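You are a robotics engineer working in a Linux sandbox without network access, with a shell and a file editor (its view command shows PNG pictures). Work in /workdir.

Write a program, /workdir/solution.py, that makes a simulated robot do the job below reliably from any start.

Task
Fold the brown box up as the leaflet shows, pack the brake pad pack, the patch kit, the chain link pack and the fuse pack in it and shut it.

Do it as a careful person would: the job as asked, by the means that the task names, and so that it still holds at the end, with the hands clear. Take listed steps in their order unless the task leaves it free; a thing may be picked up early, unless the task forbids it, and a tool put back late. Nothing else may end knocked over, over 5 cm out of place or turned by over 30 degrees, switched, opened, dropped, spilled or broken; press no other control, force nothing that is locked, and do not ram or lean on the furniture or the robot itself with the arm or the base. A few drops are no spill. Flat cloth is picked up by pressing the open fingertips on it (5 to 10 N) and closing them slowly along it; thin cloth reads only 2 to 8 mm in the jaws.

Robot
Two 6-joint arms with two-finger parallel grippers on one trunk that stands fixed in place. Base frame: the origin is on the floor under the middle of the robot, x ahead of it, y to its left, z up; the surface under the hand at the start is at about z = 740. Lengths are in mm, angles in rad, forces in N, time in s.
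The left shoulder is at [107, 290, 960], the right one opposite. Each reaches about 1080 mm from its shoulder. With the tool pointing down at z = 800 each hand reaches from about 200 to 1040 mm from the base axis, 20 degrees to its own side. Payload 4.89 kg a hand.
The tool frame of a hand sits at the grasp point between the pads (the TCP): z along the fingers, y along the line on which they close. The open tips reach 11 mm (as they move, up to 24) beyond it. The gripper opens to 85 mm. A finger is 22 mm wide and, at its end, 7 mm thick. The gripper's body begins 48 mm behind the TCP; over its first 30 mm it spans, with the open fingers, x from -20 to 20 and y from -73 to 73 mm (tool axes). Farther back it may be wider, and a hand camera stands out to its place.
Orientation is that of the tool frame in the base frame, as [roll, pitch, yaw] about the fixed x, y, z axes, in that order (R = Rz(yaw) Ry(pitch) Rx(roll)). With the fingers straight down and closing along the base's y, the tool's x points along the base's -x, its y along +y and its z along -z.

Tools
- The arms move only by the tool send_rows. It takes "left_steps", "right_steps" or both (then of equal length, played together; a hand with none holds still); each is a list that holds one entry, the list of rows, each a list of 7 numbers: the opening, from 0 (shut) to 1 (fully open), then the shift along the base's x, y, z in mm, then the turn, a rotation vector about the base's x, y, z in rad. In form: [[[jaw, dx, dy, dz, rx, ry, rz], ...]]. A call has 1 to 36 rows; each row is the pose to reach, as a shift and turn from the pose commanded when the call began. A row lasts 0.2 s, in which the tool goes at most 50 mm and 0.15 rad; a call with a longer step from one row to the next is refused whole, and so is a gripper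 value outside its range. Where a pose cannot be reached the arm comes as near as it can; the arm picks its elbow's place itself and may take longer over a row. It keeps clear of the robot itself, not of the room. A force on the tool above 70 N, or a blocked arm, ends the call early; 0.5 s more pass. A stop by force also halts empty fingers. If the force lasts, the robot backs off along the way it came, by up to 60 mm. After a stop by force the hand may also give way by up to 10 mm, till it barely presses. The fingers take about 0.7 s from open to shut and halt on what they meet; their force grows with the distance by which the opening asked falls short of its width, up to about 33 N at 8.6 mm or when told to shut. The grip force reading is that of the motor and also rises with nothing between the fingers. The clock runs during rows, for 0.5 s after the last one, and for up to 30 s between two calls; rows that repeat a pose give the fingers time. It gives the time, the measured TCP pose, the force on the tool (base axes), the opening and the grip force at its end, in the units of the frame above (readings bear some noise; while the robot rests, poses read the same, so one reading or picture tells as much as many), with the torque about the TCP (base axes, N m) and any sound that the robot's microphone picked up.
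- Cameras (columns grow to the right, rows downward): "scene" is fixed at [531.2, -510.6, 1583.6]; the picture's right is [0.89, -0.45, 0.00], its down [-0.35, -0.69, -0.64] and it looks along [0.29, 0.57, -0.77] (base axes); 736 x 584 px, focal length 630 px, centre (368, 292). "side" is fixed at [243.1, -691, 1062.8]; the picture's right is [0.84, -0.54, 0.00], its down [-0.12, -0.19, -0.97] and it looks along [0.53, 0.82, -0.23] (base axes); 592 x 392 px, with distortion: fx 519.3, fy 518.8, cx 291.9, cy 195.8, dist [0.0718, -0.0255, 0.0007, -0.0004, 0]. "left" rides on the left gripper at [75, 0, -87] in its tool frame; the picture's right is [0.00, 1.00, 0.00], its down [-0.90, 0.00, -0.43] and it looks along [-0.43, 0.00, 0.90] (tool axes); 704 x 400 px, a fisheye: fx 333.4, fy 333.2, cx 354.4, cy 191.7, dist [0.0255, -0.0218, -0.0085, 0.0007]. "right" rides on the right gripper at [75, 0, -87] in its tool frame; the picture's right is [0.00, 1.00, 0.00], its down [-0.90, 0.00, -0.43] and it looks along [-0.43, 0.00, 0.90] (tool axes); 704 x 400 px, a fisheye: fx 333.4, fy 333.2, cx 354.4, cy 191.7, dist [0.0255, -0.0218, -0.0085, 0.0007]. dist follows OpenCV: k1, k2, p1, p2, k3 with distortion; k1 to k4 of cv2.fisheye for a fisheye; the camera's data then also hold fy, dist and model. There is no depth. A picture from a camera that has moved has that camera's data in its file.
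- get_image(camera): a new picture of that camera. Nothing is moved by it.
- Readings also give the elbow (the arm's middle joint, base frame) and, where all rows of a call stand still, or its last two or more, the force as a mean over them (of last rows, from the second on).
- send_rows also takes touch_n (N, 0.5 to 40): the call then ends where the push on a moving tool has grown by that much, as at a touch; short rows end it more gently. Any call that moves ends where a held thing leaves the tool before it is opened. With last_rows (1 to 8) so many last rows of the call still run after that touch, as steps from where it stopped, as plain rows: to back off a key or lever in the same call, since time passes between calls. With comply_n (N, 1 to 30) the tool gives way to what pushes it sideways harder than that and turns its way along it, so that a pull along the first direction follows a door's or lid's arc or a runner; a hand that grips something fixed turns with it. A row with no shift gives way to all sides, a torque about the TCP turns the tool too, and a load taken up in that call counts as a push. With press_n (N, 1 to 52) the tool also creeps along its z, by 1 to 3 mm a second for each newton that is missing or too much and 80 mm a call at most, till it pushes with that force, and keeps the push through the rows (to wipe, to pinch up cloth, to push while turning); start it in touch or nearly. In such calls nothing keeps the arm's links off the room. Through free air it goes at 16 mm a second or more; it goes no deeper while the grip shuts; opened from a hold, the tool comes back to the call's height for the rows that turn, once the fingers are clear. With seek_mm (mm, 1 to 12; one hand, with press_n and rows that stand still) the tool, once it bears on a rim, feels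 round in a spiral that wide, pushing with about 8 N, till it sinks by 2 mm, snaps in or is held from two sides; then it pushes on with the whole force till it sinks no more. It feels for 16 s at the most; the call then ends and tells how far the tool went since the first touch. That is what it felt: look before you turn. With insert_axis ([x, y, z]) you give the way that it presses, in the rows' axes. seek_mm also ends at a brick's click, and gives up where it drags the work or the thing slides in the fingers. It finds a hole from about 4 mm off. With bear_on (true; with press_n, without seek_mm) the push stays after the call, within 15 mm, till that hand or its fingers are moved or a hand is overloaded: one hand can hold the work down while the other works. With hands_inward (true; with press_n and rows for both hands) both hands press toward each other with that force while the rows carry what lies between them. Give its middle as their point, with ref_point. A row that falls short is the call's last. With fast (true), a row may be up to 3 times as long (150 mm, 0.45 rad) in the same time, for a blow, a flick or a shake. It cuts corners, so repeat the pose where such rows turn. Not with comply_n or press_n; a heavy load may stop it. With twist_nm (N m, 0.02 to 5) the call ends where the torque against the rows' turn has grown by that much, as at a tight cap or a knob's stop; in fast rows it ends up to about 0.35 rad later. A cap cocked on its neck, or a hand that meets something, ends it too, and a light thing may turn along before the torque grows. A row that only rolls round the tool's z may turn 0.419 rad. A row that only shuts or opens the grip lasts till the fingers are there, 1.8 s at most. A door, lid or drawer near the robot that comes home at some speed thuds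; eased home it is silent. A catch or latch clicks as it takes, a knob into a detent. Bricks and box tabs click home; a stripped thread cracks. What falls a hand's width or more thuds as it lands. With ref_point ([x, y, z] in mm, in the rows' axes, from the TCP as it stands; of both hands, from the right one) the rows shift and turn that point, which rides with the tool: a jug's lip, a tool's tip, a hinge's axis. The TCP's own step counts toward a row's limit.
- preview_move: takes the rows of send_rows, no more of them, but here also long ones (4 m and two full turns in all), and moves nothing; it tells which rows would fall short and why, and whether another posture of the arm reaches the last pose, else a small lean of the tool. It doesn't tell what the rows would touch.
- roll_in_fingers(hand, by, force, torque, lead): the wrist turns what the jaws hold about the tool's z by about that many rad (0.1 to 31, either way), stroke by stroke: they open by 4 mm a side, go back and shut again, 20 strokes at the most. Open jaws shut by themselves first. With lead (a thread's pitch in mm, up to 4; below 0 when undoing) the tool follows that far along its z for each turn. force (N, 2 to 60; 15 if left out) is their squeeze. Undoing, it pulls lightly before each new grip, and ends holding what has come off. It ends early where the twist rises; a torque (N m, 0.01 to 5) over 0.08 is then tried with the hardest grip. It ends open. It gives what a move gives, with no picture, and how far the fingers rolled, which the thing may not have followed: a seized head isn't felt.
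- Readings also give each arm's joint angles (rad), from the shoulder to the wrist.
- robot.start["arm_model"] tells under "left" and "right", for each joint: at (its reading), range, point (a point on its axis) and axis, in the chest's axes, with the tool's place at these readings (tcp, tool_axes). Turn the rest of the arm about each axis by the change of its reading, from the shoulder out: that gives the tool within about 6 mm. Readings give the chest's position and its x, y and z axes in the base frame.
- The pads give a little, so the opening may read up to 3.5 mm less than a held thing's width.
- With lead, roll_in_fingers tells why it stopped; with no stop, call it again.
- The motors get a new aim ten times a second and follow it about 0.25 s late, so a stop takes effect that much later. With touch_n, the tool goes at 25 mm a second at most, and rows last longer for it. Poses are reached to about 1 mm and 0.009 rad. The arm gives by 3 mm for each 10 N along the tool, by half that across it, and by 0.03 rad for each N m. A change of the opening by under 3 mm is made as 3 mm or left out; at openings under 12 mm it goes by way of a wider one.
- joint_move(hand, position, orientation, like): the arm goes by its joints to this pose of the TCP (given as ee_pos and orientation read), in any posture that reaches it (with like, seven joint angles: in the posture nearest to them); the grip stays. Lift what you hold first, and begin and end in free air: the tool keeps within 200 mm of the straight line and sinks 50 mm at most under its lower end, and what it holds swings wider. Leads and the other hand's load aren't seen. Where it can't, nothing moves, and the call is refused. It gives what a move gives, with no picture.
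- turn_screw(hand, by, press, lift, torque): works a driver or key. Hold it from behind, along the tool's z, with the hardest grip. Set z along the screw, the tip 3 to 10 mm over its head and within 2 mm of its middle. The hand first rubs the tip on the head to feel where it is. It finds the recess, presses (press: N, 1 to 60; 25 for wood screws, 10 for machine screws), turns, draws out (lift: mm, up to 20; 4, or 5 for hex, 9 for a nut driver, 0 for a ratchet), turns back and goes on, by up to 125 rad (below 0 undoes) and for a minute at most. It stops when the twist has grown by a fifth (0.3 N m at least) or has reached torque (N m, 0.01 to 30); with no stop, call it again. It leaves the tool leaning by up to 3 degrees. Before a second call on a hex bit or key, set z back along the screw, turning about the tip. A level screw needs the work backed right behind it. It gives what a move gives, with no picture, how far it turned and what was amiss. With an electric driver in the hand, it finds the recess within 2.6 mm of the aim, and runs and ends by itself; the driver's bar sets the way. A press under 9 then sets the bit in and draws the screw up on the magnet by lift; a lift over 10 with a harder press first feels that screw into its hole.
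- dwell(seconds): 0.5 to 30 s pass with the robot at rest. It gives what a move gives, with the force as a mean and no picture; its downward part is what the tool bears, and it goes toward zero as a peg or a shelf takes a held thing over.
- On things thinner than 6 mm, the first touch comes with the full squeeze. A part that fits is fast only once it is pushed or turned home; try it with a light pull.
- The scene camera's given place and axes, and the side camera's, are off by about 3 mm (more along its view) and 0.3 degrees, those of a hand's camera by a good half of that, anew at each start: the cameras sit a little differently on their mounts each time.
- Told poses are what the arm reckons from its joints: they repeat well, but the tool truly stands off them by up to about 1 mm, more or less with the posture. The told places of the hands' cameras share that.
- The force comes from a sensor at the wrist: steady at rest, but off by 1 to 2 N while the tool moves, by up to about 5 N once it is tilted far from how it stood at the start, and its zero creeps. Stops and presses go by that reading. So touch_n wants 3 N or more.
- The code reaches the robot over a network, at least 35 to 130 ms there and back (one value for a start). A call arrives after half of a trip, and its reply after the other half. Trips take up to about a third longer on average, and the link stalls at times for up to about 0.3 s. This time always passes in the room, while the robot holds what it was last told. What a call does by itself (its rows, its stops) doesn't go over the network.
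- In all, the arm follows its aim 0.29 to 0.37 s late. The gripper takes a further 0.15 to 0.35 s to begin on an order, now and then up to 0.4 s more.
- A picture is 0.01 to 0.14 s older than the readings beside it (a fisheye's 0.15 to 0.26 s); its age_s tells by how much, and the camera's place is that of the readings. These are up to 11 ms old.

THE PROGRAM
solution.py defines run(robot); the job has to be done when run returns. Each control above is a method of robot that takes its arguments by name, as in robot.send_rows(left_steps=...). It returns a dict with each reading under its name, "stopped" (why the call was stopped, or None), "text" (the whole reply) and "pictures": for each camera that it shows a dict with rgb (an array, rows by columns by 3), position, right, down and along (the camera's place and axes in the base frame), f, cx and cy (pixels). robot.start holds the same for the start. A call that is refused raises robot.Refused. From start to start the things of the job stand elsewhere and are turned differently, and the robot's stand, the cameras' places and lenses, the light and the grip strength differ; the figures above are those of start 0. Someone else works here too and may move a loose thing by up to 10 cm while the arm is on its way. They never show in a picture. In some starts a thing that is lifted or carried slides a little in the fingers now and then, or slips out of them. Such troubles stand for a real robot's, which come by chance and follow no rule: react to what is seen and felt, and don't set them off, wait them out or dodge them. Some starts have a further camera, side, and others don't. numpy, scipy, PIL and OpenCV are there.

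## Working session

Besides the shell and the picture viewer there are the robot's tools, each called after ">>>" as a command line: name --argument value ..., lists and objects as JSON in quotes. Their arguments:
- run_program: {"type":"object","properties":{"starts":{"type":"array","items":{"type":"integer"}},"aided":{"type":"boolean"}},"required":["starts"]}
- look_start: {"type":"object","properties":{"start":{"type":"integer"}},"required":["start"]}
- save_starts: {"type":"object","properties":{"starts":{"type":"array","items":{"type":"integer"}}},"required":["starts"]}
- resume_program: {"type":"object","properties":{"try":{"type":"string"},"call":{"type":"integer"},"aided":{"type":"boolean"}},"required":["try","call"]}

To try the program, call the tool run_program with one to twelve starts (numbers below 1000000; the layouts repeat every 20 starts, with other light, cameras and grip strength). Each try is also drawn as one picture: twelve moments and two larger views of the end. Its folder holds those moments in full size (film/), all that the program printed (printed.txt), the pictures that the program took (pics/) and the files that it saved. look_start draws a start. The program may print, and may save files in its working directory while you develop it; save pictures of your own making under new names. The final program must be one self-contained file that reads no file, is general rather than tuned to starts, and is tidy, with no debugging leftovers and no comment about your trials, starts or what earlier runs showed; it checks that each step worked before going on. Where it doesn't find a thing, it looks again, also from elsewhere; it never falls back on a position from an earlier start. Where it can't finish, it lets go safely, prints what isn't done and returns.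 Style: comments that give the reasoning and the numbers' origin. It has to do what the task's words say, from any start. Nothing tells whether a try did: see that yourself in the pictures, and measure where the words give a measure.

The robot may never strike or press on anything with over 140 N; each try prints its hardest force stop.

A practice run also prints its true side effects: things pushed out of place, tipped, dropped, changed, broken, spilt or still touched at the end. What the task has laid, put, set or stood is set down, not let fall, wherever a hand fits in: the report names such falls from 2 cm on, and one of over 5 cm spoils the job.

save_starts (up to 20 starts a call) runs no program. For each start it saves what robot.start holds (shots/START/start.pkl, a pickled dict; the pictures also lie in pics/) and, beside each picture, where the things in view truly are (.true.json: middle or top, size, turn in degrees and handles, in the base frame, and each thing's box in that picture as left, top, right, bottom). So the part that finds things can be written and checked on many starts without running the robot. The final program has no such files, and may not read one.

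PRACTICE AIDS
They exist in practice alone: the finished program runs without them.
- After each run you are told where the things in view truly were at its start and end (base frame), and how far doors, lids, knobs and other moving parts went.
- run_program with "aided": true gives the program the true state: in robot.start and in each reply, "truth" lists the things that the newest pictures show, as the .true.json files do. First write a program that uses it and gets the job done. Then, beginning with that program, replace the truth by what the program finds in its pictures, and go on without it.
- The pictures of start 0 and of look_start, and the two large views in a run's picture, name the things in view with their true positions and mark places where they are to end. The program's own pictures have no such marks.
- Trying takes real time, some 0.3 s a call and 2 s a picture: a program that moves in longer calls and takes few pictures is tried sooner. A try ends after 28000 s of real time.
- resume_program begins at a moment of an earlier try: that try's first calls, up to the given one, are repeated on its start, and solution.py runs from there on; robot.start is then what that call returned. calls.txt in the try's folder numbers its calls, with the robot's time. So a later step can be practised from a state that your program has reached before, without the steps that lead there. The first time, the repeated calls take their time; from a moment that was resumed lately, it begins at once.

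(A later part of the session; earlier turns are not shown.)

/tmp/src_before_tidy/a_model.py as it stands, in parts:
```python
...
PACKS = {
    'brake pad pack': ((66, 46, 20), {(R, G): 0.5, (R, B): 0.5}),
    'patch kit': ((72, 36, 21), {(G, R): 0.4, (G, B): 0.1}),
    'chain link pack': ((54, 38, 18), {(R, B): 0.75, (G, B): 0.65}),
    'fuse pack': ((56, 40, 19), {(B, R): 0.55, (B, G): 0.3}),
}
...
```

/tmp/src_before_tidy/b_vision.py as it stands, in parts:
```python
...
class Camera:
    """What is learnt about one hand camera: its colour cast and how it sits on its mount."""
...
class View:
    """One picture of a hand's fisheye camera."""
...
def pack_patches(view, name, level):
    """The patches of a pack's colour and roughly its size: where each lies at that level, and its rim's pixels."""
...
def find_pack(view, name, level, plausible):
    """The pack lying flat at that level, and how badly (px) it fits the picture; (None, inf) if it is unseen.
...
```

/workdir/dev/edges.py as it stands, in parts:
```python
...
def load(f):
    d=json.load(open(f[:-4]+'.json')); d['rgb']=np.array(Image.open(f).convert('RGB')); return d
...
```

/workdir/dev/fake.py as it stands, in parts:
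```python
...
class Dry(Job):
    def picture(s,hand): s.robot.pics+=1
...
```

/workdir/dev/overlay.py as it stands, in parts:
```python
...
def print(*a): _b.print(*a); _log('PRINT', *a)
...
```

>>> run_program --starts '[5031,5028,5020,5023,5033,5037,5029,5034,5039,5032]'

```text
start 5031: the program ran to its end; ended at 842 s after 310 calls; force stops 0; side effects: none; picture: runs/046_start5031/film.png
truly, at the start (base frame, mm): brown box middle [707.0, 91.0, 741.0], turned 169.0 degrees; brake pad pack middle [604.0, 331.0, 750.0], turned 23.0 degrees; brown box inside top [706.0, 89.0, 743.0], turned 169.0 degrees; patch kit middle [725.0, 444.0, 750.0], turned -148.0 degrees; chain link pack middle [881.0, 292.0, 749.0], turned 160.0 degrees; fuse pack middle [864.0, 432.0, 749.0], turned 27.0 degrees; brown box right back ear middle [567.0, 4.0, 741.0], turned to 0.0 degrees (shut 90.0, open 0.0); brown box right lid wing middle [557.0, -105.0, 741.0], turned to 0.0 degrees (shut 90.0, open 0.0); brown box back wall middle [686.0, -19.0, 741.0], turned to -0.0 degrees (shut 90.0, open 0.0); brown box right side middle [588.0, 113.0, 741.0], turned to 0.0 degrees (shut 90.0, open 0.0); brown box lid middle [666.0, -123.0, 741.0], turned to 0.0 degrees (shut 90.0, open 0.0); brown box lid flap middle [647.0, -222.0, 741.0], turned to 0.0 degrees (shut 90.0, open 0.0); brown box left back ear middle [805.0, -41.0, 741.0], turned to 0.0 degrees (shut 90.0, open 0.0); brown box right front ear middle [609.0, 224.0, 741.0], turned to -0.0 degrees (shut 90.0, open 0.0); brown box left lid wing middle [775.0, -147.0, 741.0], turned to 0.0 degrees (shut 90.0, open 0.0); brown box front wall middle [727.0, 200.0, 741.0], turned to -0.0 degrees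 (shut 90.0, open 0.0)
truly, at the end (base frame, mm): brown box middle [688.0, 82.0, 741.0], turned 176.0 degrees; brake pad pack middle [648.0, 56.0, 753.0], turned -4.0 degrees; brown box inside top [688.0, 81.0, 743.0], turned 176.0 degrees; patch kit middle [729.0, 117.0, 753.0], turned 175.0 degrees; chain link pack middle [653.0, 123.0, 752.0], turned 176.0 degrees; fuse pack middle [723.0, 50.0, 752.0], turned -4.0 degrees; brown box wall top middle [695.0, 166.0, 791.0], turned to 88.6 degrees (shut 90.0, open 0.0); brown box right front ear middle [628.0, 171.0, 766.0], turned to 89.6 degrees (shut 90.0, open 0.0); brown box front wall middle [695.0, 169.0, 766.0], turned to 89.4 degrees (shut 90.0, open 0.0); brown box inner wall middle [695.0, 162.0, 767.0], turned to 90.5 degrees (shut 90.0, open 0.0); brown box lid flap middle [694.0, 157.0, 768.0], turned to 86.2 degrees (shut 90.0, open 0.0); brown box lid middle [688.0, 75.0, 789.0], turned to 93.5 degrees (shut 90.0, open 0.0); brown box left front ear middle [762.0, 160.0, 766.0], turned to 89.6 degrees (shut 90.0, open 0.0); brown box right lid wing middle [597.0, 85.0, 770.0], turned to 90.5 degrees (shut 90.0, open 0.0); brown box right side middle [592.0, 90.0, 766.0], turned to 89.4 degrees (shut 90.0, open 0.0); brown box back wall middle [682.0, -5.0, 766.0], turned to 87.5 degrees (shut 90.0, open 0.0)
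truly, parts that move: brown box right back ear turns from 90 (shut) to 0 (open) degrees: 0 at the start, -33.2 to 153.2 on the way, 89.4 at the end; brown box right lid wing turns from 90 (shut) to 0 (open) degrees: 0 at the start, 0 to 154.4 on the way, 90.5 at the end; brown box back wall turns from 90 (shut) to 0 (open) degrees: -0 at the start, -1.6 to 90.5 on the way, 87.5 at the end; brown box right side turns from 90 (shut) to 0 (open) degrees: 0 at the start, 0 to 148 on the way, 89.4 at the end; brown box lid turns from 90 (shut) to 0 (open) degrees: 0 at the start, -0.3 to 93.5 on the way, 93.5 at the end; brown box lid flap turns from 90 (shut) to 0 (open) degrees: 0 at the start, 0 to 106.4 on the way, 86.2 at the end; brown box left back ear turns from 90 (shut) to 0 (open) degrees: 0 at the start, -38.3 to 152.5 on the way, 89.4 at the end; brown box right front ear turns from 90 (shut) to 0 (open) degrees: -0 at the start, -33.3 to 154 on the way, 89.6 at the end
The box is folded, packed and shut.

start 5028: the program ran to its end; ended at 827 s after 323 calls; force stops 0; side effects: none; picture: runs/046_start5028/film.png
truly, at the start (base frame, mm): brown box middle [801.0, 115.0, 741.0], turned -174.0 degrees; brake pad pack middle [711.0, 415.0, 750.0], turned 95.0 degrees; brown box inside top [802.0, 113.0, 743.0], turned -174.0 degrees; patch kit middle [939.0, 471.0, 750.0], turned 60.0 degrees; chain link pack middle [612.0, 412.0, 749.0], turned 175.0 degrees; fuse pack middle [920.0, 368.0, 749.0], turned -77.0 degrees; brown box right back ear middle [693.0, -8.0, 741.0], turned to 0.0 degrees (shut 90.0, open 0.0); brown box right lid wing middle [714.0, -116.0, 741.0], turned to 0.0 degrees (shut 90.0, open 0.0);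 brown box right side middle [681.0, 102.0, 741.0], turned to 0.0 degrees (shut 90.0, open 0.0); brown box back wall middle [813.0, 4.0, 741.0], turned to -0.0 degrees (shut 90.0, open 0.0); brown box lid middle [824.0, -101.0, 741.0], turned to 0.0 degrees (shut 90.0, open 0.0); brown box right front ear middle [669.0, 214.0, 741.0], turned to -0.0 degrees (shut 90.0, open 0.0); brown box lid flap middle [835.0, -202.0, 741.0], turned to 0.0 degrees (shut 90.0, open 0.0); brown box front wall middle [790.0, 225.0, 741.0], turned to -0.0 degrees (shut 90.0, open 0.0); brown box left lid wing middle [935.0, -93.0, 741.0], turned to 0.0 degrees (shut 90.0, open 0.0); brown box left back ear middle [933.0, 17.0, 741.0], turned to 0.0 degrees (shut 90.0, open 0.0)
truly, at the end (base frame, mm): brown box middle [693.0, 107.0, 741.0], turned -174.0 degrees; brake pad pack middle [660.0, 72.0, 753.0], turned -174.0 degrees; brown box inside top [693.0, 106.0, 743.0], turned -174.0 degrees; patch kit middle [727.0, 147.0, 753.0], turned -174.0 degrees; chain link pack middle [651.0, 139.0, 752.0], turned -174.0 degrees; fuse pack middle [735.0, 81.0, 752.0], turned 5.0 degrees; brown box wall top middle [684.0, 190.0, 790.0], turned to 91.0 degrees (shut 90.0, open 0.0); brown box right front ear middle [617.0, 183.0, 766.0], turned to 89.6 degrees (shut 90.0, open 0.0); brown box front wall middle [684.0, 194.0, 766.0], turned to 89.4 degrees (shut 90.0, open 0.0); brown box inner wall middle [684.0, 187.0, 766.0], turned to 88.2 degrees (shut 90.0, open 0.0); brown box lid flap middle [685.0, 182.0, 767.0], turned to 86.4 degrees (shut 90.0, open 0.0); brown box lid middle [694.0, 101.0, 789.0], turned to 93.3 degrees (shut 90.0, open 0.0); brown box left front ear middle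 [751.0, 198.0, 766.0], turned to 89.6 degrees (shut 90.0, open 0.0); brown box right lid wing middle [602.0, 94.0, 770.0], turned to 91.5 degrees (shut 90.0, open 0.0); brown box right side middle [597.0, 97.0, 766.0], turned to 89.4 degrees (shut 90.0, open 0.0); brown box back wall middle [702.0, 20.0, 766.0], turned to 87.8 degrees (shut 90.0, open 0.0)
truly, parts that move: brown box right back ear turns from 90 (shut) to 0 (open) degrees: 0 at the start, -43.5 to 151.9 on the way, 89.4 at the end; brown box right lid wing turns from 90 (shut) to 0 (open) degrees: 0 at the start, 0 to 156.5 on the way, 91.5 at the end; brown box right side turns from 90 (shut) to 0 (open) degrees: 0 at the start, 0 to 150.5 on the way, 89.4 at the end; brown box back wall turns from 90 (shut) to 0 (open) degrees: -0 at the start, -1.6 to 90.5 on the way, 87.8 at the end; brown box lid turns from 90 (shut) to 0 (open) degrees: 0 at the start, -0.4 to 93.3 on the way, 93.3 at the end; brown box right front ear turns from 90 (shut) to 0 (open) degrees: -0 at the start, -43.5 to 152.4 on the way, 89.6 at the end; brown box lid flap turns from 90 (shut) to 0 (open) degrees: 0 at the start, 0 to 108.5 on the way, 86.4 at the end; brown box front wall turns from 90 (shut) to 0 (open) degrees: -0 at the start, -0.2 to 90.7 on the way, 89.4 at the end
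The box is folded, packed and shut.

start 5020: the program ran to its end; ended at 792 s after 316 calls; force stops 0; side effects: none; picture: runs/046_start5020/film.png
truly, at the start (base frame, mm): brown box middle [745.0, 79.0, 741.0], turned -173.0 degrees; brake pad pack middle [613.0, 309.0, 750.0], turned 145.0 degrees; brown box inside top [746.0, 77.0, 743.0], turned -173.0 degrees; patch kit middle [689.0, 413.0, 750.0], turned -157.0 degrees; chain link pack middle [881.0, 408.0, 749.0], turned -44.0 degrees; fuse pack middle [710.0, 325.0, 749.0], turned 78.0 degrees; brown box right back ear middle [638.0, -45.0, 741.0], turned to 0.0 degrees (shut 90.0, open 0.0); brown box right side middle [625.0, 65.0, 741.0], turned to 0.0 degrees (shut 90.0, open 0.0); brown box right lid wing middle [661.0, -153.0, 741.0], turned to 0.0 degrees (shut 90.0, open 0.0); brown box right front ear middle [612.0, 177.0, 741.0], turned to -0.0 degrees (shut 90.0, open 0.0); brown box back wall middle [758.0, -31.0, 741.0], turned to -0.0 degrees (shut 90.0, open 0.0); brown box lid middle [771.0, -137.0, 741.0], turned to 0.0 degrees (shut 90.0, open 0.0); brown box front wall middle [732.0, 190.0, 741.0], turned to -0.0 degrees (shut 90.0, open 0.0); brown box wall top middle [729.0, 217.0, 741.0], turned to -0.0 degrees (shut 90.0, open 0.0); brown box inner wall middle [726.0, 245.0, 741.0], turned to -0.0 degrees (shut 90.0, open 0.0); brown box lid flap middle [783.0, -237.0, 741.0], turned to 0.0 degrees (shut 90.0, open 0.0)
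truly, at the end (base frame, mm): brown box middle [692.0, 73.0, 741.0], turned -176.0 degrees; brake pad pack middle [656.0, 39.0, 753.0], turned -176.0 degrees; brown box inside top [692.0, 71.0, 743.0], turned -176.0 degrees; patch kit middle [689.0, 413.0, 750.0], turned -157.0 degrees; chain link pack middle [881.0, 408.0, 749.0], turned -44.0 degrees; fuse pack middle [710.0, 325.0, 749.0], turned 78.0 degrees; brown box lid flap middle [708.0, -179.0, 894.0], turned to 51.1 degrees (shut 90.0, open 0.0); brown box right lid wing middle [612.0, -112.0, 840.0], turned to 91.4 degrees (shut 90.0, open 0.0); brown box lid middle [704.0, -115.0, 823.0], turned to -0.3 degrees (shut 90.0, open 0.0); brown box left lid wing middle [795.0, -100.0, 840.0], turned to 92.2 degrees (shut 90.0, open 0.0); brown box wall top middle [686.0, 156.0, 791.0], turned to 90.3 degrees (shut 90.0, open 0.0); brown box front wall middle [686.0, 159.0, 766.0], turned to 89.4 degrees (shut 90.0, open 0.0); brown box inner wall middle [686.0, 152.0, 766.0], turned to 88.8 degrees (shut 90.0, open 0.0); brown box left front ear middle [754.0, 160.0, 766.0], turned to 89.6 degrees (shut 90.0, open 0.0); brown box right front ear middle [619.0, 152.0, 766.0], turned to 89.6 degrees (shut 90.0, open 0.0); brown box back wall middle [699.0, -33.0, 757.0], turned to 39.0 degrees (shut 90.0, open 0.0)
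truly, parts that move: brown box right back ear turns from 90 (shut) to 0 (open) degrees: 0 at the start, -40.8 to 151.8 on the way, 89.6 at the end; brown box right side turns from 90 (shut) to 0 (open) degrees: 0 at the start, 0 to 149.8 on the way, 89.3 at the end; brown box right lid wing turns from 90 (shut) to 0 (open) degrees: 0 at the start, 0 to 155.5 on the way, 91.4 at the end; brown box right front ear turns from 90 (shut) to 0 (open) degrees: -0 at the start, -40.9 to 152.6 on the way, 89.6 at the end; brown box back wall turns from 90 (shut) to 0 (open) degrees: -0 at the start, -0.7 to 90.5 on the way, 39 at the end; brown box lid turns from 90 (shut) to 0 (open) degrees: 0 at the start, -0.4 to 0.2 on the way, -0.3 at the end; brown box front wall turns from 90 (shut) to 0 (open) degrees: -0 at the start, -0.2 to 90.6 on the way, 89.4 at the end; brown box wall top turns from 90 (shut) to 0 (open) degrees: -0 at the start, -1.4 to 91.9 on the way, 90.3 at the end
pack the patch kit: the patch kit is not where it was
pack the patch kit: the patch kit is not where it was
pack the patch kit: the patch kit is not where it was
pack the patch kit: the patch kit is not where it was
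pack the patch kit: the patch kit is not where it was
pack the patch kit: the patch kit is not where it was
Not done: pack the patch kit, pack the chain link pack, pack the fuse pack, check the contents, shut the lid

start 5023: the program ran to its end; ended at 900 s after 356 calls; force stops 0; side effects: none; picture: runs/046_start5023/film.png
truly, at the start (base frame, mm): brown box middle [681.0, 115.0, 741.0], turned -170.0 degrees; brake pad pack middle [707.0, 381.0, 750.0], turned 162.0 degrees; brown box inside top [681.0, 113.0, 743.0], turned -170.0 degrees; patch kit middle [843.0, 440.0, 750.0], turned -76.0 degrees; chain link pack middle [857.0, 278.0, 749.0], turned -103.0 degrees; fuse pack middle [945.0, 416.0, 749.0], turned 73.0 degrees; brown box right back ear middle [581.0, -15.0, 741.0], turned to 0.0 degrees (shut 90.0, open 0.0); brown box right side middle [561.0, 94.0, 741.0], turned to 0.0 degrees (shut 90.0, open 0.0); brown box right lid wing middle [610.0, -121.0, 741.0], turned to 0.0 degrees (shut 90.0, open 0.0); brown box back wall middle [700.0, 5.0, 741.0], turned to -0.0 degrees (shut 90.0, open 0.0); brown box lid middle [718.0, -99.0, 741.0], turned to 0.0 degrees (shut 90.0, open 0.0); brown box right front ear middle [542.0, 205.0, 741.0], turned to -0.0 degrees (shut 90.0, open 0.0); brown box lid flap middle [736.0, -199.0, 741.0], turned to 0.0 degrees (shut 90.0, open 0.0); brown box front wall middle [661.0, 225.0, 741.0], turned to -0.0 degrees (shut 90.0, open 0.0); brown box left back ear middle [819.0, 27.0, 741.0], turned to 0.0 degrees (shut 90.0, open 0.0); brown box left lid wing middle [828.0, -83.0, 741.0], turned to 0.0 degrees (shut 90.0, open 0.0)
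truly, at the end (base frame, mm): brown box middle [678.0, 113.0, 741.0], turned -172.0 degrees; brake pad pack middle [645.0, 79.0, 753.0], turned -172.0 degrees; brown box inside top [679.0, 111.0, 743.0], turned -172.0 degrees; patch kit middle [711.0, 155.0, 753.0], turned 7.0 degrees; chain link pack middle [635.0, 145.0, 752.0], turned -172.0 degrees; fuse pack middle [721.0, 88.0, 752.0], turned -172.0 degrees; brown box wall top middle [667.0, 196.0, 791.0], turned to 89.3 degrees (shut 90.0, open 0.0); brown box right front ear middle [600.0, 187.0, 766.0], turned to 89.6 degrees (shut 90.0, open 0.0); brown box lid flap middle [668.0, 188.0, 770.0], turned to 87.2 degrees (shut 90.0, open 0.0); brown box front wall middle [667.0, 199.0, 766.0], turned to 89.4 degrees (shut 90.0, open 0.0); brown box inner wall middle [668.0, 192.0, 766.0], turned to 89.8 degrees (shut 90.0, open 0.0); brown box lid middle [679.0, 106.0, 790.0], turned to 92.5 degrees (shut 90.0, open 0.0); brown box left front ear middle [734.0, 205.0, 766.0], turned to 89.6 degrees (shut 90.0, open 0.0); brown box right lid wing middle [588.0, 97.0, 771.0], turned to 91.0 degrees (shut 90.0, open 0.0); brown box right side middle [582.0, 100.0, 766.0], turned to 89.2 degrees (shut 90.0, open 0.0); brown box back wall middle [690.0, 26.0, 766.0], turned to 87.7 degrees (shut 90.0, open 0.0)
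truly, parts that move: brown box right back ear turns from 90 (shut) to 0 (open) degrees: 0 at the start, -35.6 to 152.7 on the way, 89.4 at the end; brown box right side turns from 90 (shut) to 0 (open) degrees: 0 at the start, 0 to 148.6 on the way, 89.2 at the end; brown box right lid wing turns from 90 (shut) to 0 (open) degrees: 0 at the start, 0 to 155.3 on the way, 91 at the end; brown box back wall turns from 90 (shut) to 0 (open) degrees: -0 at the start, -1.3 to 90.5 on the way, 87.7 at the end; brown box lid turns from 90 (shut) to 0 (open) degrees: 0 at the start, -0.4 to 92.5 on the way, 92.5 at the end; brown box right front ear turns from 90 (shut) to 0 (open) degrees: -0 at the start, -35.7 to 152 on the way, 89.6 at the end; brown box lid flap turns from 90 (shut) to 0 (open) degrees: 0 at the start, 0 to 107.7 on the way, 87.2 at the end; brown box front wall turns from 90 (shut) to 0 (open) degrees: -0 at the start, -0.2 to 90.6 on the way, 89.4 at the end
pack the patch kit: the patch kit has been moved
The box is folded, packed and shut.

start 5033: the program ran to its end; ended at 901 s after 362 calls; force stops 0; side effects: none; picture: runs/046_start5033/film.png
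truly, at the start (base frame, mm): brown box middle [708.0, 9.0, 741.0], turned -167.0 degrees; brake pad pack middle [882.0, 452.0, 750.0], turned -125.0 degrees; brown box inside top [709.0, 7.0, 743.0], turned -167.0 degrees; patch kit middle [644.0, 388.0, 750.0], turned 120.0 degrees; chain link pack middle [832.0, 255.0, 749.0], turned 155.0 degrees; fuse pack middle [872.0, 352.0, 749.0], turned 10.0 degrees; brown box right side middle [591.0, -19.0, 741.0], turned to 0.0 degrees (shut 90.0, open 0.0); brown box right back ear middle [616.0, -127.0, 741.0], turned to 0.0 degrees (shut 90.0, open 0.0); brown box right front ear middle [565.0, 90.0, 741.0], turned to -0.0 degrees (shut 90.0, open 0.0); brown box back wall middle [734.0, -100.0, 741.0], turned to -0.0 degrees (shut 90.0, open 0.0); brown box right lid wing middle [651.0, -232.0, 741.0], turned to 0.0 degrees (shut 90.0, open 0.0); brown box front wall middle [683.0, 117.0, 741.0], turned to -0.0 degrees (shut 90.0, open 0.0); brown box lid middle [759.0, -203.0, 741.0], turned to 0.0 degrees (shut 90.0, open 0.0); brown box wall top middle [676.0, 144.0, 741.0], turned to -0.0 degrees (shut 90.0, open 0.0); brown box inner wall middle [670.0, 171.0, 741.0], turned to -0.0 degrees (shut 90.0, open 0.0); brown box left side middle [826.0, 37.0, 741.0], turned to 0.0 degrees (shut 90.0, open 0.0)
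truly, at the end (base frame, mm): brown box middle [685.0, 1.0, 741.0], turned -172.0 degrees; brake pad pack middle [652.0, -34.0, 753.0], turned 8.0 degrees; brown box inside top [685.0, 0.0, 743.0], turned -172.0 degrees; patch kit middle [718.0, 43.0, 753.0], turned -172.0 degrees; chain link pack middle [643.0, 32.0, 752.0], turned -172.0 degrees; fuse pack middle [728.0, -23.0, 752.0], turned -172.0 degrees; brown box wall top middle [673.0, 84.0, 791.0], turned to 89.9 degrees (shut 90.0, open 0.0); brown box right front ear middle [607.0, 74.0, 766.0], turned to 89.6 degrees (shut 90.0, open 0.0); brown box lid flap middle [675.0, 76.0, 770.0], turned to 88.0 degrees (shut 90.0, open 0.0); brown box front wall middle [673.0, 87.0, 766.0], turned to 89.4 degrees (shut 90.0, open 0.0); brown box inner wall middle [674.0, 80.0, 766.0], turned to 89.2 degrees (shut 90.0, open 0.0); brown box lid middle [686.0, -5.0, 790.0], turned to 91.8 degrees (shut 90.0, open 0.0); brown box left front ear middle [740.0, 93.0, 766.0], turned to 89.6 degrees (shut 90.0, open 0.0); brown box right lid wing middle [595.0, -15.0, 771.0], turned to 90.7 degrees (shut 90.0, open 0.0); brown box right side middle [589.0, -12.0, 766.0], turned to 89.2 degrees (shut 90.0, open 0.0); brown box back wall middle [698.0, -85.0, 766.0], turned to 88.3 degrees (shut 90.0, open 0.0)
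truly, parts that move: brown box right side turns from 90 (shut) to 0 (open) degrees: 0 at the start, 0 to 149.2 on the way, 89.2 at the end; brown box right back ear turns from 90 (shut) to 0 (open) degrees: 0 at the start, -38.1 to 151.4 on the way, 89.5 at the end; brown box right front ear turns from 90 (shut) to 0 (open) degrees: -0 at the start, -38.2 to 152.4 on the way, 89.6 at the end; brown box back wall turns from 90 (shut) to 0 (open) degrees: -0 at the start, -1.4 to 90.5 on the way, 88.3 at the end; brown box right lid wing turns from 90 (shut) to 0 (open) degrees: 0 at the start, 0 to 154.9 on the way, 90.7 at the end; brown box front wall turns from 90 (shut) to 0 (open) degrees: -0 at the start, -0.2 to 90.6 on the way, 89.4 at the end; brown box lid turns from 90 (shut) to 0 (open) degrees: 0 at the start, -0.3 to 91.8 on the way, 91.8 at the end; brown box wall top turns from 90 (shut) to 0 (open) degrees: -0 at the start, -1.3 to 92.1 on the way, 89.9 at the end
pack the fuse pack: the fuse pack is not in the fingers
The box is folded, packed and shut.

start 5037: the program ran to its end; ended at 955 s after 362 calls; force stops 0; side effects: none; picture: runs/046_start5037/film.png
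truly, at the start (base frame, mm): brown box middle [709.0, 34.0, 741.0], turned -161.0 degrees; brake pad pack middle [884.0, 374.0, 750.0], turned 38.0 degrees; brown box inside top [710.0, 32.0, 743.0], turned -161.0 degrees; patch kit middle [645.0, 424.0, 750.0], turned 78.0 degrees; chain link pack middle [765.0, 309.0, 749.0], turned 79.0 degrees; fuse pack middle [852.0, 239.0, 749.0], turned 95.0 degrees; brown box right back ear middle [630.0, -110.0, 741.0], turned to 0.0 degrees (shut 90.0, open 0.0); brown box right side middle [594.0, -5.0, 741.0], turned to 0.0 degrees (shut 90.0, open 0.0); brown box right lid wing middle [675.0, -210.0, 741.0], turned to 0.0 degrees (shut 90.0, open 0.0); brown box back wall middle [745.0, -71.0, 741.0], turned to -0.0 degrees (shut 90.0, open 0.0); brown box lid middle [779.0, -172.0, 741.0], turned to 0.0 degrees (shut 90.0, open 0.0); brown box right front ear middle [558.0, 102.0, 741.0], turned to -0.0 degrees (shut 90.0, open 0.0); brown box lid flap middle [812.0, -268.0, 741.0], turned to 0.0 degrees (shut 90.0, open 0.0); brown box front wall middle [673.0, 139.0, 741.0], turned to -0.0 degrees (shut 90.0, open 0.0); brown box left back ear middle [859.0, -32.0, 741.0], turned to 0.0 degrees (shut 90.0, open 0.0); brown box inner wall middle [656.0, 192.0, 741.0], turned to -0.0 degrees (shut 90.0, open 0.0)
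truly, at the end (base frame, mm): brown box middle [655.0, 16.0, 741.0], turned -171.0 degrees; brake pad pack middle [622.0, -19.0, 753.0], turned 10.0 degrees; brown box inside top [655.0, 14.0, 743.0], turned -171.0 degrees; patch kit middle [685.0, 60.0, 753.0], turned -170.0 degrees; chain link pack middle [610.0, 47.0, 752.0], turned 10.0 degrees; fuse pack middle [697.0, -8.0, 752.0], turned -171.0 degrees; brown box wall top middle [641.0, 98.0, 790.0], turned to 92.4 degrees (shut 90.0, open 0.0); brown box right front ear middle [575.0, 87.0, 766.0], turned to 89.6 degrees (shut 90.0, open 0.0); brown box front wall middle [641.0, 102.0, 766.0], turned to 89.4 degrees (shut 90.0, open 0.0); brown box lid flap middle [643.0, 90.0, 768.0], turned to 86.3 degrees (shut 90.0, open 0.0); brown box inner wall middle [642.0, 95.0, 766.0], turned to 86.8 degrees (shut 90.0, open 0.0); brown box lid middle [656.0, 9.0, 789.0], turned to 93.4 degrees (shut 90.0, open 0.0); brown box left front ear middle [708.0, 109.0, 766.0], turned to 89.6 degrees (shut 90.0, open 0.0); brown box right lid wing middle [565.0, -3.0, 770.0], turned to 92.2 degrees (shut 90.0, open 0.0); brown box right side middle [559.0, 0.0, 766.0], turned to 89.7 degrees (shut 90.0, open 0.0); brown box back wall middle [669.0, -71.0, 766.0], turned to 87.5 degrees (shut 90.0, open 0.0)
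truly, parts that move: brown box right back ear turns from 90 (shut) to 0 (open) degrees: 0 at the start, -47.2 to 152.3 on the way, 89.4 at the end; brown box right side turns from 90 (shut) to 0 (open) degrees: 0 at the start, 0 to 151.5 on the way, 89.7 at the end; brown box right lid wing turns from 90 (shut) to 0 (open) degrees: 0 at the start, 0 to 157.6 on the way, 92.2 at the end; brown box back wall turns from 90 (shut) to 0 (open) degrees: -0 at the start, -0.7 to 90.5 on the way, 87.5 at the end; brown box lid turns from 90 (shut) to 0 (open) degrees: 0 at the start, -0.3 to 93.4 on the way, 93.4 at the end; brown box right front ear turns from 90 (shut) to 0 (open) degrees: -0 at the start, -47.3 to 152.1 on the way, 89.6 at the end; brown box lid flap turns from 90 (shut) to 0 (open) degrees: 0 at the start, 0 to 108.1 on the way, 86.3 at the end; brown box front wall turns from 90 (shut) to 0 (open) degrees: -0 at the start, -0.2 to 90.6 on the way, 89.4 at the end
fold the near wing: the near wing stands at 7 degrees
The box is folded, packed and shut.

start 5029: the program ran to its end; ended at 949 s after 379 calls; force stops 0; side effects: none; picture: runs/046_start5029/film.png
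truly, at the start (base frame, mm): brown box middle [571.0, 4.0, 741.0], turned 151.0 degrees; brake pad pack middle [590.0, 470.0, 750.0], turned -106.0 degrees; brown box inside top [571.0, 3.0, 743.0], turned 151.0 degrees; patch kit middle [624.0, 299.0, 750.0], turned 78.0 degrees; chain link pack middle [522.0, 309.0, 749.0], turned 179.0 degrees; fuse pack middle [726.0, 228.0, 749.0], turned -175.0 degrees; brown box back wall middle [518.0, -94.0, 741.0], turned to -0.0 degrees (shut 90.0, open 0.0); brown box left back ear middle [625.0, -151.0, 741.0], turned to 0.0 degrees (shut 90.0, open 0.0); brown box left side middle [678.0, -54.0, 741.0], turned to 0.0 degrees (shut 90.0, open 0.0); brown box lid middle [468.0, -187.0, 741.0], turned to 0.0 degrees (shut 90.0, open 0.0); brown box right back ear middle [412.0, -35.0, 741.0], turned to 0.0 degrees (shut 90.0, open 0.0); brown box right side middle [465.0, 62.0, 741.0], turned to 0.0 degrees (shut 90.0, open 0.0); brown box left lid wing middle [564.0, -243.0, 741.0], turned to 0.0 degrees (shut 90.0, open 0.0); brown box front wall middle [625.0, 102.0, 741.0], turned to -0.0 degrees (shut 90.0, open 0.0); brown box right lid wing middle [369.0, -137.0, 741.0], turned to 0.0 degrees (shut 90.0, open 0.0); brown box left front ear middle [731.0, 45.0, 741.0], turned to -0.0 degrees (shut 90.0, open 0.0)
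truly, at the end (base frame, mm): brown box middle [500.0, 80.0, 741.0], turned 177.0 degrees; brake pad pack middle [460.0, 51.0, 753.0], turned -3.0 degrees; brown box inside top [500.0, 78.0, 743.0], turned 177.0 degrees; patch kit middle [539.0, 114.0, 753.0], turned -4.0 degrees; chain link pack middle [463.0, 118.0, 752.0], turned 176.0 degrees; fuse pack middle [536.0, 47.0, 752.0], turned 176.0 degrees; brown box wall top middle [505.0, 163.0, 790.0], turned to 92.2 degrees (shut 90.0, open 0.0); brown box right front ear middle [438.0, 167.0, 766.0], turned to 89.6 degrees (shut 90.0, open 0.0); brown box lid flap middle [504.0, 155.0, 770.0], turned to 86.8 degrees (shut 90.0, open 0.0); brown box front wall middle [505.0, 166.0, 766.0], turned to 89.4 degrees (shut 90.0, open 0.0); brown box inner wall middle [505.0, 159.0, 766.0], turned to 87.1 degrees (shut 90.0, open 0.0); brown box lid middle [499.0, 73.0, 790.0], turned to 92.8 degrees (shut 90.0, open 0.0); brown box left front ear middle [572.0, 159.0, 766.0], turned to 89.6 degrees (shut 90.0, open 0.0); brown box right lid wing middle [408.0, 81.0, 771.0], turned to 91.3 degrees (shut 90.0, open 0.0); brown box right side middle [404.0, 85.0, 766.0], turned to 90.3 degrees (shut 90.0, open 0.0); brown box back wall middle [495.0, -8.0, 766.0], turned to 87.4 degrees (shut 90.0, open 0.0)
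truly, parts that move: brown box back wall turns from 90 (shut) to 0 (open) degrees: -0 at the start, -1.5 to 90.5 on the way, 87.4 at the end; brown box left back ear turns from 90 (shut) to 0 (open) degrees: 0 at the start, -47.2 to 151.7 on the way, 89.4 at the end; brown box left side turns from 90 (shut) to 0 (open) degrees: 0 at the start, 0 to 151.5 on the way, 90.3 at the end; brown box lid turns from 90 (shut) to 0 (open) degrees: 0 at the start, -0.4 to 92.8 on the way, 92.8 at the end; brown box right back ear turns from 90 (shut) to 0 (open) degrees: 0 at the start, -49.5 to 151.8 on the way, 89.4 at the end; brown box right side turns from 90 (shut) to 0 (open) degrees: 0 at the start, 0 to 152.1 on the way, 90.3 at the end; brown box left lid wing turns from 90 (shut) to 0 (open) degrees: 0 at the start, 0 to 159.8 on the way, 93.2 at the end; brown box front wall turns from 90 (shut) to 0 (open) degrees: -0 at the start, -0.2 to 90.6 on the way, 89.4 at the end
The box is folded, packed and shut.

start 5034: the program ran to its end; ended at 857 s after 338 calls; force stops 0; side effects: none; picture: runs/046_start5034/film.png
truly, at the start (base frame, mm): brown box middle [586.0, 60.0, 741.0], turned -152.0 degrees; brake pad pack middle [664.0, 297.0, 750.0], turned 52.0 degrees; brown box inside top [587.0, 59.0, 743.0], turned -152.0 degrees; patch kit middle [579.0, 386.0, 750.0], turned 7.0 degrees; chain link pack middle [685.0, 429.0, 749.0], turned -162.0 degrees; fuse pack middle [835.0, 205.0, 749.0], turned -54.0 degrees; brown box right back ear middle [533.0, -95.0, 741.0], turned to 0.0 degrees (shut 90.0, open 0.0); brown box back wall middle [639.0, -38.0, 741.0], turned to -0.0 degrees (shut 90.0, open 0.0); brown box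 right side middle [480.0, 3.0, 741.0], turned to 0.0 degrees (shut 90.0, open 0.0); brown box right lid wing middle [593.0, -186.0, 741.0], turned to 0.0 degrees (shut 90.0, open 0.0); brown box lid middle [690.0, -131.0, 741.0], turned to 0.0 degrees (shut 90.0, open 0.0); brown box right front ear middle [426.0, 102.0, 741.0], turned to -0.0 degrees (shut 90.0, open 0.0); brown box front wall middle [533.0, 158.0, 741.0], turned to -0.0 degrees (shut 90.0, open 0.0); brown box left back ear middle [745.0, 20.0, 741.0], turned to 0.0 degrees (shut 90.0, open 0.0); brown box left side middle [693.0, 118.0, 741.0], turned to 0.0 degrees (shut 90.0, open 0.0); brown box inner wall middle [507.0, 207.0, 741.0], turned to -0.0 degrees (shut 90.0, open 0.0)
truly, at the end (base frame, mm): brown box middle [569.0, 7.0, 741.0], turned -177.0 degrees; brake pad pack middle [532.0, -24.0, 753.0], turned 4.0 degrees; brown box inside top [569.0, 5.0, 743.0], turned -177.0 degrees; patch kit middle [604.0, 47.0, 753.0], turned 3.0 degrees; chain link pack middle [529.0, 42.0, 752.0], turned 4.0 degrees; fuse pack middle [609.0, -22.0, 752.0], turned 3.0 degrees; brown box wall top middle [564.0, 90.0, 790.0], turned to 92.6 degrees (shut 90.0, open 0.0); brown box lid flap middle [565.0, 82.0, 772.0], turned to 87.6 degrees (shut 90.0, open 0.0); brown box right front ear middle [497.0, 87.0, 766.0], turned to 89.6 degrees (shut 90.0, open 0.0); brown box front wall middle [564.0, 94.0, 766.0], turned to 89.4 degrees (shut 90.0, open 0.0); brown box inner wall middle [565.0, 87.0, 766.0], turned to 86.5 degrees (shut 90.0, open 0.0); brown box lid middle [569.0, 0.0, 791.0], turned to 91.9 degrees (shut 90.0, open 0.0); brown box left front ear middle [632.0, 94.0, 766.0], turned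 to 89.6 degrees (shut 90.0, open 0.0); brown box right lid wing middle [477.0, -2.0, 773.0], turned to 90.3 degrees (shut 90.0, open 0.0); brown box right side middle [472.0, 2.0, 766.0], turned to 89.6 degrees (shut 90.0, open 0.0); brown box back wall middle [573.0, -81.0, 766.0], turned to 87.3 degrees (shut 90.0, open 0.0)
truly, parts that move: brown box right back ear turns from 90 (shut) to 0 (open) degrees: 0 at the start, -42.8 to 152.5 on the way, 89.4 at the end; brown box back wall turns from 90 (shut) to 0 (open) degrees: -0 at the start, -1.2 to 90.5 on the way, 87.3 at the end; brown box right side turns from 90 (shut) to 0 (open) degrees: 0 at the start, 0 to 150.3 on the way, 89.6 at the end; brown box right lid wing turns from 90 (shut) to 0 (open) degrees: 0 at the start, 0 to 154.7 on the way, 90.3 at the end; brown box lid turns from 90 (shut) to 0 (open) degrees: 0 at the start, -0.4 to 91.9 on the way, 91.9 at the end; brown box right front ear turns from 90 (shut) to 0 (open) degrees: -0 at the start, -42.9 to 152 on the way, 89.6 at the end; brown box front wall turns from 90 (shut) to 0 (open) degrees: -0 at the start, -0.2 to 90.6 on the way, 89.4 at the end; brown box left back ear turns from 90 (shut) to 0 (open) degrees: 0 at the start, -41.6 to 151.8 on the way, 89.4 at the end
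The box is folded, packed and shut.

start 5039: the program ran to its end; ended at 878 s after 344 calls; force stops 1, the hardest at 70 N; side effects: none; picture: runs/046_start5039/film.png
truly, at the start (base frame, mm): brown box middle [484.0, 29.0, 741.0], turned -144.0 degrees; brake pad pack middle [406.0, 308.0, 750.0], turned -26.0 degrees; brown box inside top [485.0, 27.0, 743.0], turned -144.0 degrees; patch kit middle [569.0, 318.0, 750.0], turned 33.0 degrees; chain link pack middle [576.0, 397.0, 749.0], turned -172.0 degrees; fuse pack middle [716.0, 310.0, 749.0], turned -85.0 degrees; brown box front wall middle [419.0, 119.0, 741.0], turned to -0.0 degrees (shut 90.0, open 0.0); brown box right side middle [386.0, -42.0, 741.0], turned to 0.0 degrees (shut 90.0, open 0.0); brown box back wall middle [549.0, -61.0, 741.0], turned to -0.0 degrees (shut 90.0, open 0.0); brown box left side middle [582.0, 100.0, 741.0], turned to 0.0 degrees (shut 90.0, open 0.0); brown box wall top middle [402.0, 141.0, 741.0], turned to -0.0 degrees (shut 90.0, open 0.0); brown box right front ear middle [320.0, 49.0, 741.0], turned to -0.0 degrees (shut 90.0, open 0.0); brown box right back ear middle [451.0, -132.0, 741.0], turned to 0.0 degrees (shut 90.0, open 0.0); brown box left front ear middle [516.0, 191.0, 741.0], turned to -0.0 degrees (shut 90.0, open 0.0); brown box inner wall middle [386.0, 164.0, 741.0], turned to -0.0 degrees (shut 90.0, open 0.0); brown box left back ear middle [647.0, 10.0, 741.0], turned to 0.0 degrees (shut 90.0, open 0.0)
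truly, at the end (base frame, mm): brown box middle [465.0, -54.0, 741.0], turned -176.0 degrees; brake pad pack middle [430.0, -87.0, 753.0], turned 5.0 degrees; brown box inside top [466.0, -56.0, 743.0], turned -176.0 degrees; patch kit middle [499.0, -14.0, 753.0], turned 4.0 degrees; chain link pack middle [424.0, -20.0, 752.0], turned -176.0 degrees; fuse pack middle [504.0, -82.0, 752.0], turned 4.0 degrees; brown box wall top middle [460.0, 29.0, 790.0], turned to 92.5 degrees (shut 90.0, open 0.0); brown box right front ear middle [393.0, 24.0, 766.0], turned to 89.6 degrees (shut 90.0, open 0.0); brown box front wall middle [459.0, 33.0, 766.0], turned to 89.4 degrees (shut 90.0, open 0.0); brown box lid flap middle [460.0, 21.0, 769.0], turned to 86.7 degrees (shut 90.0, open 0.0); brown box inner wall middle [460.0, 25.0, 766.0], turned to 86.7 degrees (shut 90.0, open 0.0); brown box lid middle [466.0, -61.0, 790.0], turned to 92.9 degrees (shut 90.0, open 0.0); brown box left front ear middle [527.0, 34.0, 766.0], turned to 89.6 degrees (shut 90.0, open 0.0); brown box right lid wing middle [374.0, -64.0, 771.0], turned to 91.0 degrees (shut 90.0, open 0.0); brown box right side middle [369.0, -61.0, 766.0], turned to 90.1 degrees (shut 90.0, open 0.0); brown box back wall middle [472.0, -142.0, 766.0], turned to 87.4 degrees (shut 90.0, open 0.0)
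truly, parts that move: brown box front wall turns from 90 (shut) to 0 (open) degrees: -0 at the start, -0.2 to 90.6 on the way, 89.4 at the end; brown box right side turns from 90 (shut) to 0 (open) degrees: 0 at the start, 0 to 151.1 on the way, 90.1 at the end; brown box back wall turns from 90 (shut) to 0 (open) degrees: -0 at the start, -0.2 to 90.5 on the way, 87.4 at the end; brown box left side turns from 90 (shut) to 0 (open) degrees: 0 at the start, 0 to 152.8 on the way, 90.2 at the end; brown box wall top turns from 90 (shut) to 0 (open) degrees: -0 at the start, -0.9 to 94.7 on the way, 92.5 at the end; brown box right front ear turns from 90 (shut) to 0 (open) degrees: -0 at the start, -46 to 152.2 on the way, 89.6 at the end; brown box right back ear turns from 90 (shut) to 0 (open) degrees: 0 at the start, -46 to 152.3 on the way, 89.4 at the end; brown box left front ear turns from 90 (shut) to 0 (open) degrees: -0 at the start, -51.9 to 152.6 on the way, 89.6 at the end
fold the near wing: the right hand was stopped: stopped in row 4 (right hand): the force on the tool passed its limit at 70 N (the readings are from after the stop); the commanded pose is now the measured one
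The box is folded, packed and shut.

start 5032: the program ran to its end; ended at 879 s after 349 calls; force stops 0; side effects: none; picture: runs/046_start5032/film.png
truly, at the start (base frame, mm): brown box middle [724.0, 109.0, 741.0], turned 168.0 degrees; brake pad pack middle [497.0, 430.0, 750.0], turned -164.0 degrees; brown box inside top [724.0, 107.0, 743.0], turned 168.0 degrees; patch kit middle [646.0, 383.0, 750.0], turned 173.0 degrees; chain link pack middle [633.0, 472.0, 749.0], turned 7.0 degrees; fuse pack middle [862.0, 346.0, 749.0], turned 166.0 degrees; brown box right back ear middle [582.0, 26.0, 741.0], turned to 0.0 degrees (shut 90.0, open 0.0); brown box right lid wing middle [569.0, -83.0, 741.0], turned to 0.0 degrees (shut 90.0, open 0.0); brown box back wall middle [700.0, 0.0, 741.0], turned to -0.0 degrees (shut 90.0, open 0.0); brown box right side middle [606.0, 134.0, 741.0], turned to 0.0 degrees (shut 90.0, open 0.0); brown box lid middle [678.0, -104.0, 741.0], turned to 0.0 degrees (shut 90.0, open 0.0); brown box right front ear middle [629.0, 244.0, 741.0], turned to -0.0 degrees (shut 90.0, open 0.0); brown box lid flap middle [657.0, -203.0, 741.0], turned to 0.0 degrees (shut 90.0, open 0.0); brown box left back ear middle [819.0, -25.0, 741.0], turned to 0.0 degrees (shut 90.0, open 0.0); brown box left lid wing middle [786.0, -130.0, 741.0], turned to 0.0 degrees (shut 90.0, open 0.0); brown box front wall middle [747.0, 217.0, 741.0], turned to -0.0 degrees (shut 90.0, open 0.0)
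truly, at the end (base frame, mm): brown box middle [624.0, 135.0, 741.0], turned -178.0 degrees; brake pad pack middle [587.0, 104.0, 753.0], turned -178.0 degrees; brown box inside top [624.0, 133.0, 743.0], turned -178.0 degrees; patch kit middle [660.0, 174.0, 753.0], turned -177.0 degrees; chain link pack middle [584.0, 170.0, 752.0], turned 3.0 degrees; fuse pack middle [662.0, 107.0, 752.0], turned -177.0 degrees; brown box wall top middle [621.0, 218.0, 790.0], turned to 91.5 degrees (shut 90.0, open 0.0); brown box right front ear middle [554.0, 216.0, 766.0], turned to 89.6 degrees (shut 90.0, open 0.0); brown box front wall middle [621.0, 222.0, 766.0], turned to 89.4 degrees (shut 90.0, open 0.0); brown box lid flap middle [621.0, 210.0, 769.0], turned to 86.7 degrees (shut 90.0, open 0.0); brown box inner wall middle [621.0, 215.0, 766.0], turned to 87.7 degrees (shut 90.0, open 0.0); brown box lid middle [624.0, 128.0, 790.0], turned to 92.9 degrees (shut 90.0, open 0.0); brown box left front ear middle [689.0, 221.0, 766.0], turned to 89.6 degrees (shut 90.0, open 0.0); brown box right lid wing middle [533.0, 128.0, 771.0], turned to 91.1 degrees (shut 90.0, open 0.0); brown box right side middle [528.0, 131.0, 766.0], turned to 89.4 degrees (shut 90.0, open 0.0); brown box back wall middle [627.0, 47.0, 766.0], turned to 87.4 degrees (shut 90.0, open 0.0)
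truly, parts that move: brown box right back ear turns from 90 (shut) to 0 (open) degrees: 0 at the start, -40.1 to 151.1 on the way, 89.4 at the end; brown box right lid wing turns from 90 (shut) to 0 (open) degrees: 0 at the start, 0 to 155.5 on the way, 91.1 at the end; brown box back wall turns from 90 (shut) to 0 (open) degrees: -0 at the start, -1.9 to 90.5 on the way, 87.4 at the end; brown box right side turns from 90 (shut) to 0 (open) degrees: 0 at the start, 0 to 149.6 on the way, 89.4 at the end; brown box lid turns from 90 (shut) to 0 (open) degrees: 0 at the start, -0.4 to 92.9 on the way, 92.9 at the end; brown box right front ear turns from 90 (shut) to 0 (open) degrees: -0 at the start, -40.1 to 152.5 on the way, 89.6 at the end; brown box lid flap turns from 90 (shut) to 0 (open) degrees: 0 at the start, 0 to 107.2 on the way, 86.7 at the end; brown box left back ear turns from 90 (shut) to 0 (open) degrees: 0 at the start, -40.8 to 151.5 on the way, 89.4 at the end
The box is folded, packed and shut.
```

```bash
cd /workdir; cat > dev/pk.py <<'E'
import sys; sys.path[:0]=['.','dev']
from edges import *
r=sys.argv[1]; name=sys.argv[2]
fs=[f for f in sorted(glob.glob(r+'/pics/*_left.png')) if not f.split('/')[-1].startswith('000')]
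cam=Camera(load(fs[0])); print('cast',cam.cast.round(2))
for f in fs[-int(sys.argv[3]):]:
    v=View(load(f),cam); p,e=find_pack(v,name,740,lambda m:True)
    print(f.split('/')[-1],v.position.round(),None if p is None else (p.origin[:2].round(),round(p.yaw)),round(e,2),[m[:2].round() for m,_ in pack_patches(v,name,740)])
E
python3 dev/pk.py runs/046_start5020 'patch kit' 12; python3 - <<'E'
import sys; sys.path[:0]=['.','dev']
from edges import *
fs=[f for f in sorted(glob.glob('runs/046_start5020/pics/*_left.png')) if not f.split('/')[-1].startswith('000')]
cam=Camera(load(fs[0])); rows=[]
for f in fs[-2:]:
    v=View(load(f),cam); ratios=PACKS['patch kit'][1]
    m=np.all([v.colour[...,a]-v.colour[...,b]>l for (a,b),l in ratios.items()],axis=0)
    rows.append(np.hstack([v.picture['rgb'],np.dstack([m*255]*3).astype(np.uint8)]))
Image.fromarray(np.vstack(rows)).save('/tmp/pk.png')
E
```

```text
cast [-0.03 -0.02  0.05]
332_left.png [652. 395. 979.] (array([685., 414.]), 203) 0.3 [array([686., 414.])]
334_left.png [662. 475. 910.] (array([689., 413.]), 24) 2.8 [array([693., 416.])]
340_left.png [ 566.  215. 1108.] (array([684., 413.]), 23) 0.25 [array([681., 410.])]
343_left.png [613. 394. 979.] (array([686., 414.]), 203) 0.44 [array([681., 413.])]
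345_left.png [652. 369. 978.] (array([685., 414.]), 23) 0.3 [array([682., 414.])]
347_left.png [653. 394. 979.] (array([685., 413.]), 203) 0.32 [array([683., 412.])]
349_left.png [662. 476. 909.] (array([689., 413.]), 22) 2.75 [array([694., 413.])]
354_left.png [ 566.  216. 1109.] (array([684., 412.]), 202) 0.23 [array([681., 411.])]
357_left.png [612. 394. 978.] (array([686., 414.]), 203) 0.42 [array([684., 414.])]
359_left.png [652. 369. 978.] (array([685., 414.]), 23) 0.34 [array([684., 418.])]
361_left.png [653. 394. 978.] (array([685., 414.]), 23) 0.32 [array([684., 414.])]
364_left.png [662. 475. 910.] (array([689., 413.]), 24) 2.74 [array([689., 414.])]
```

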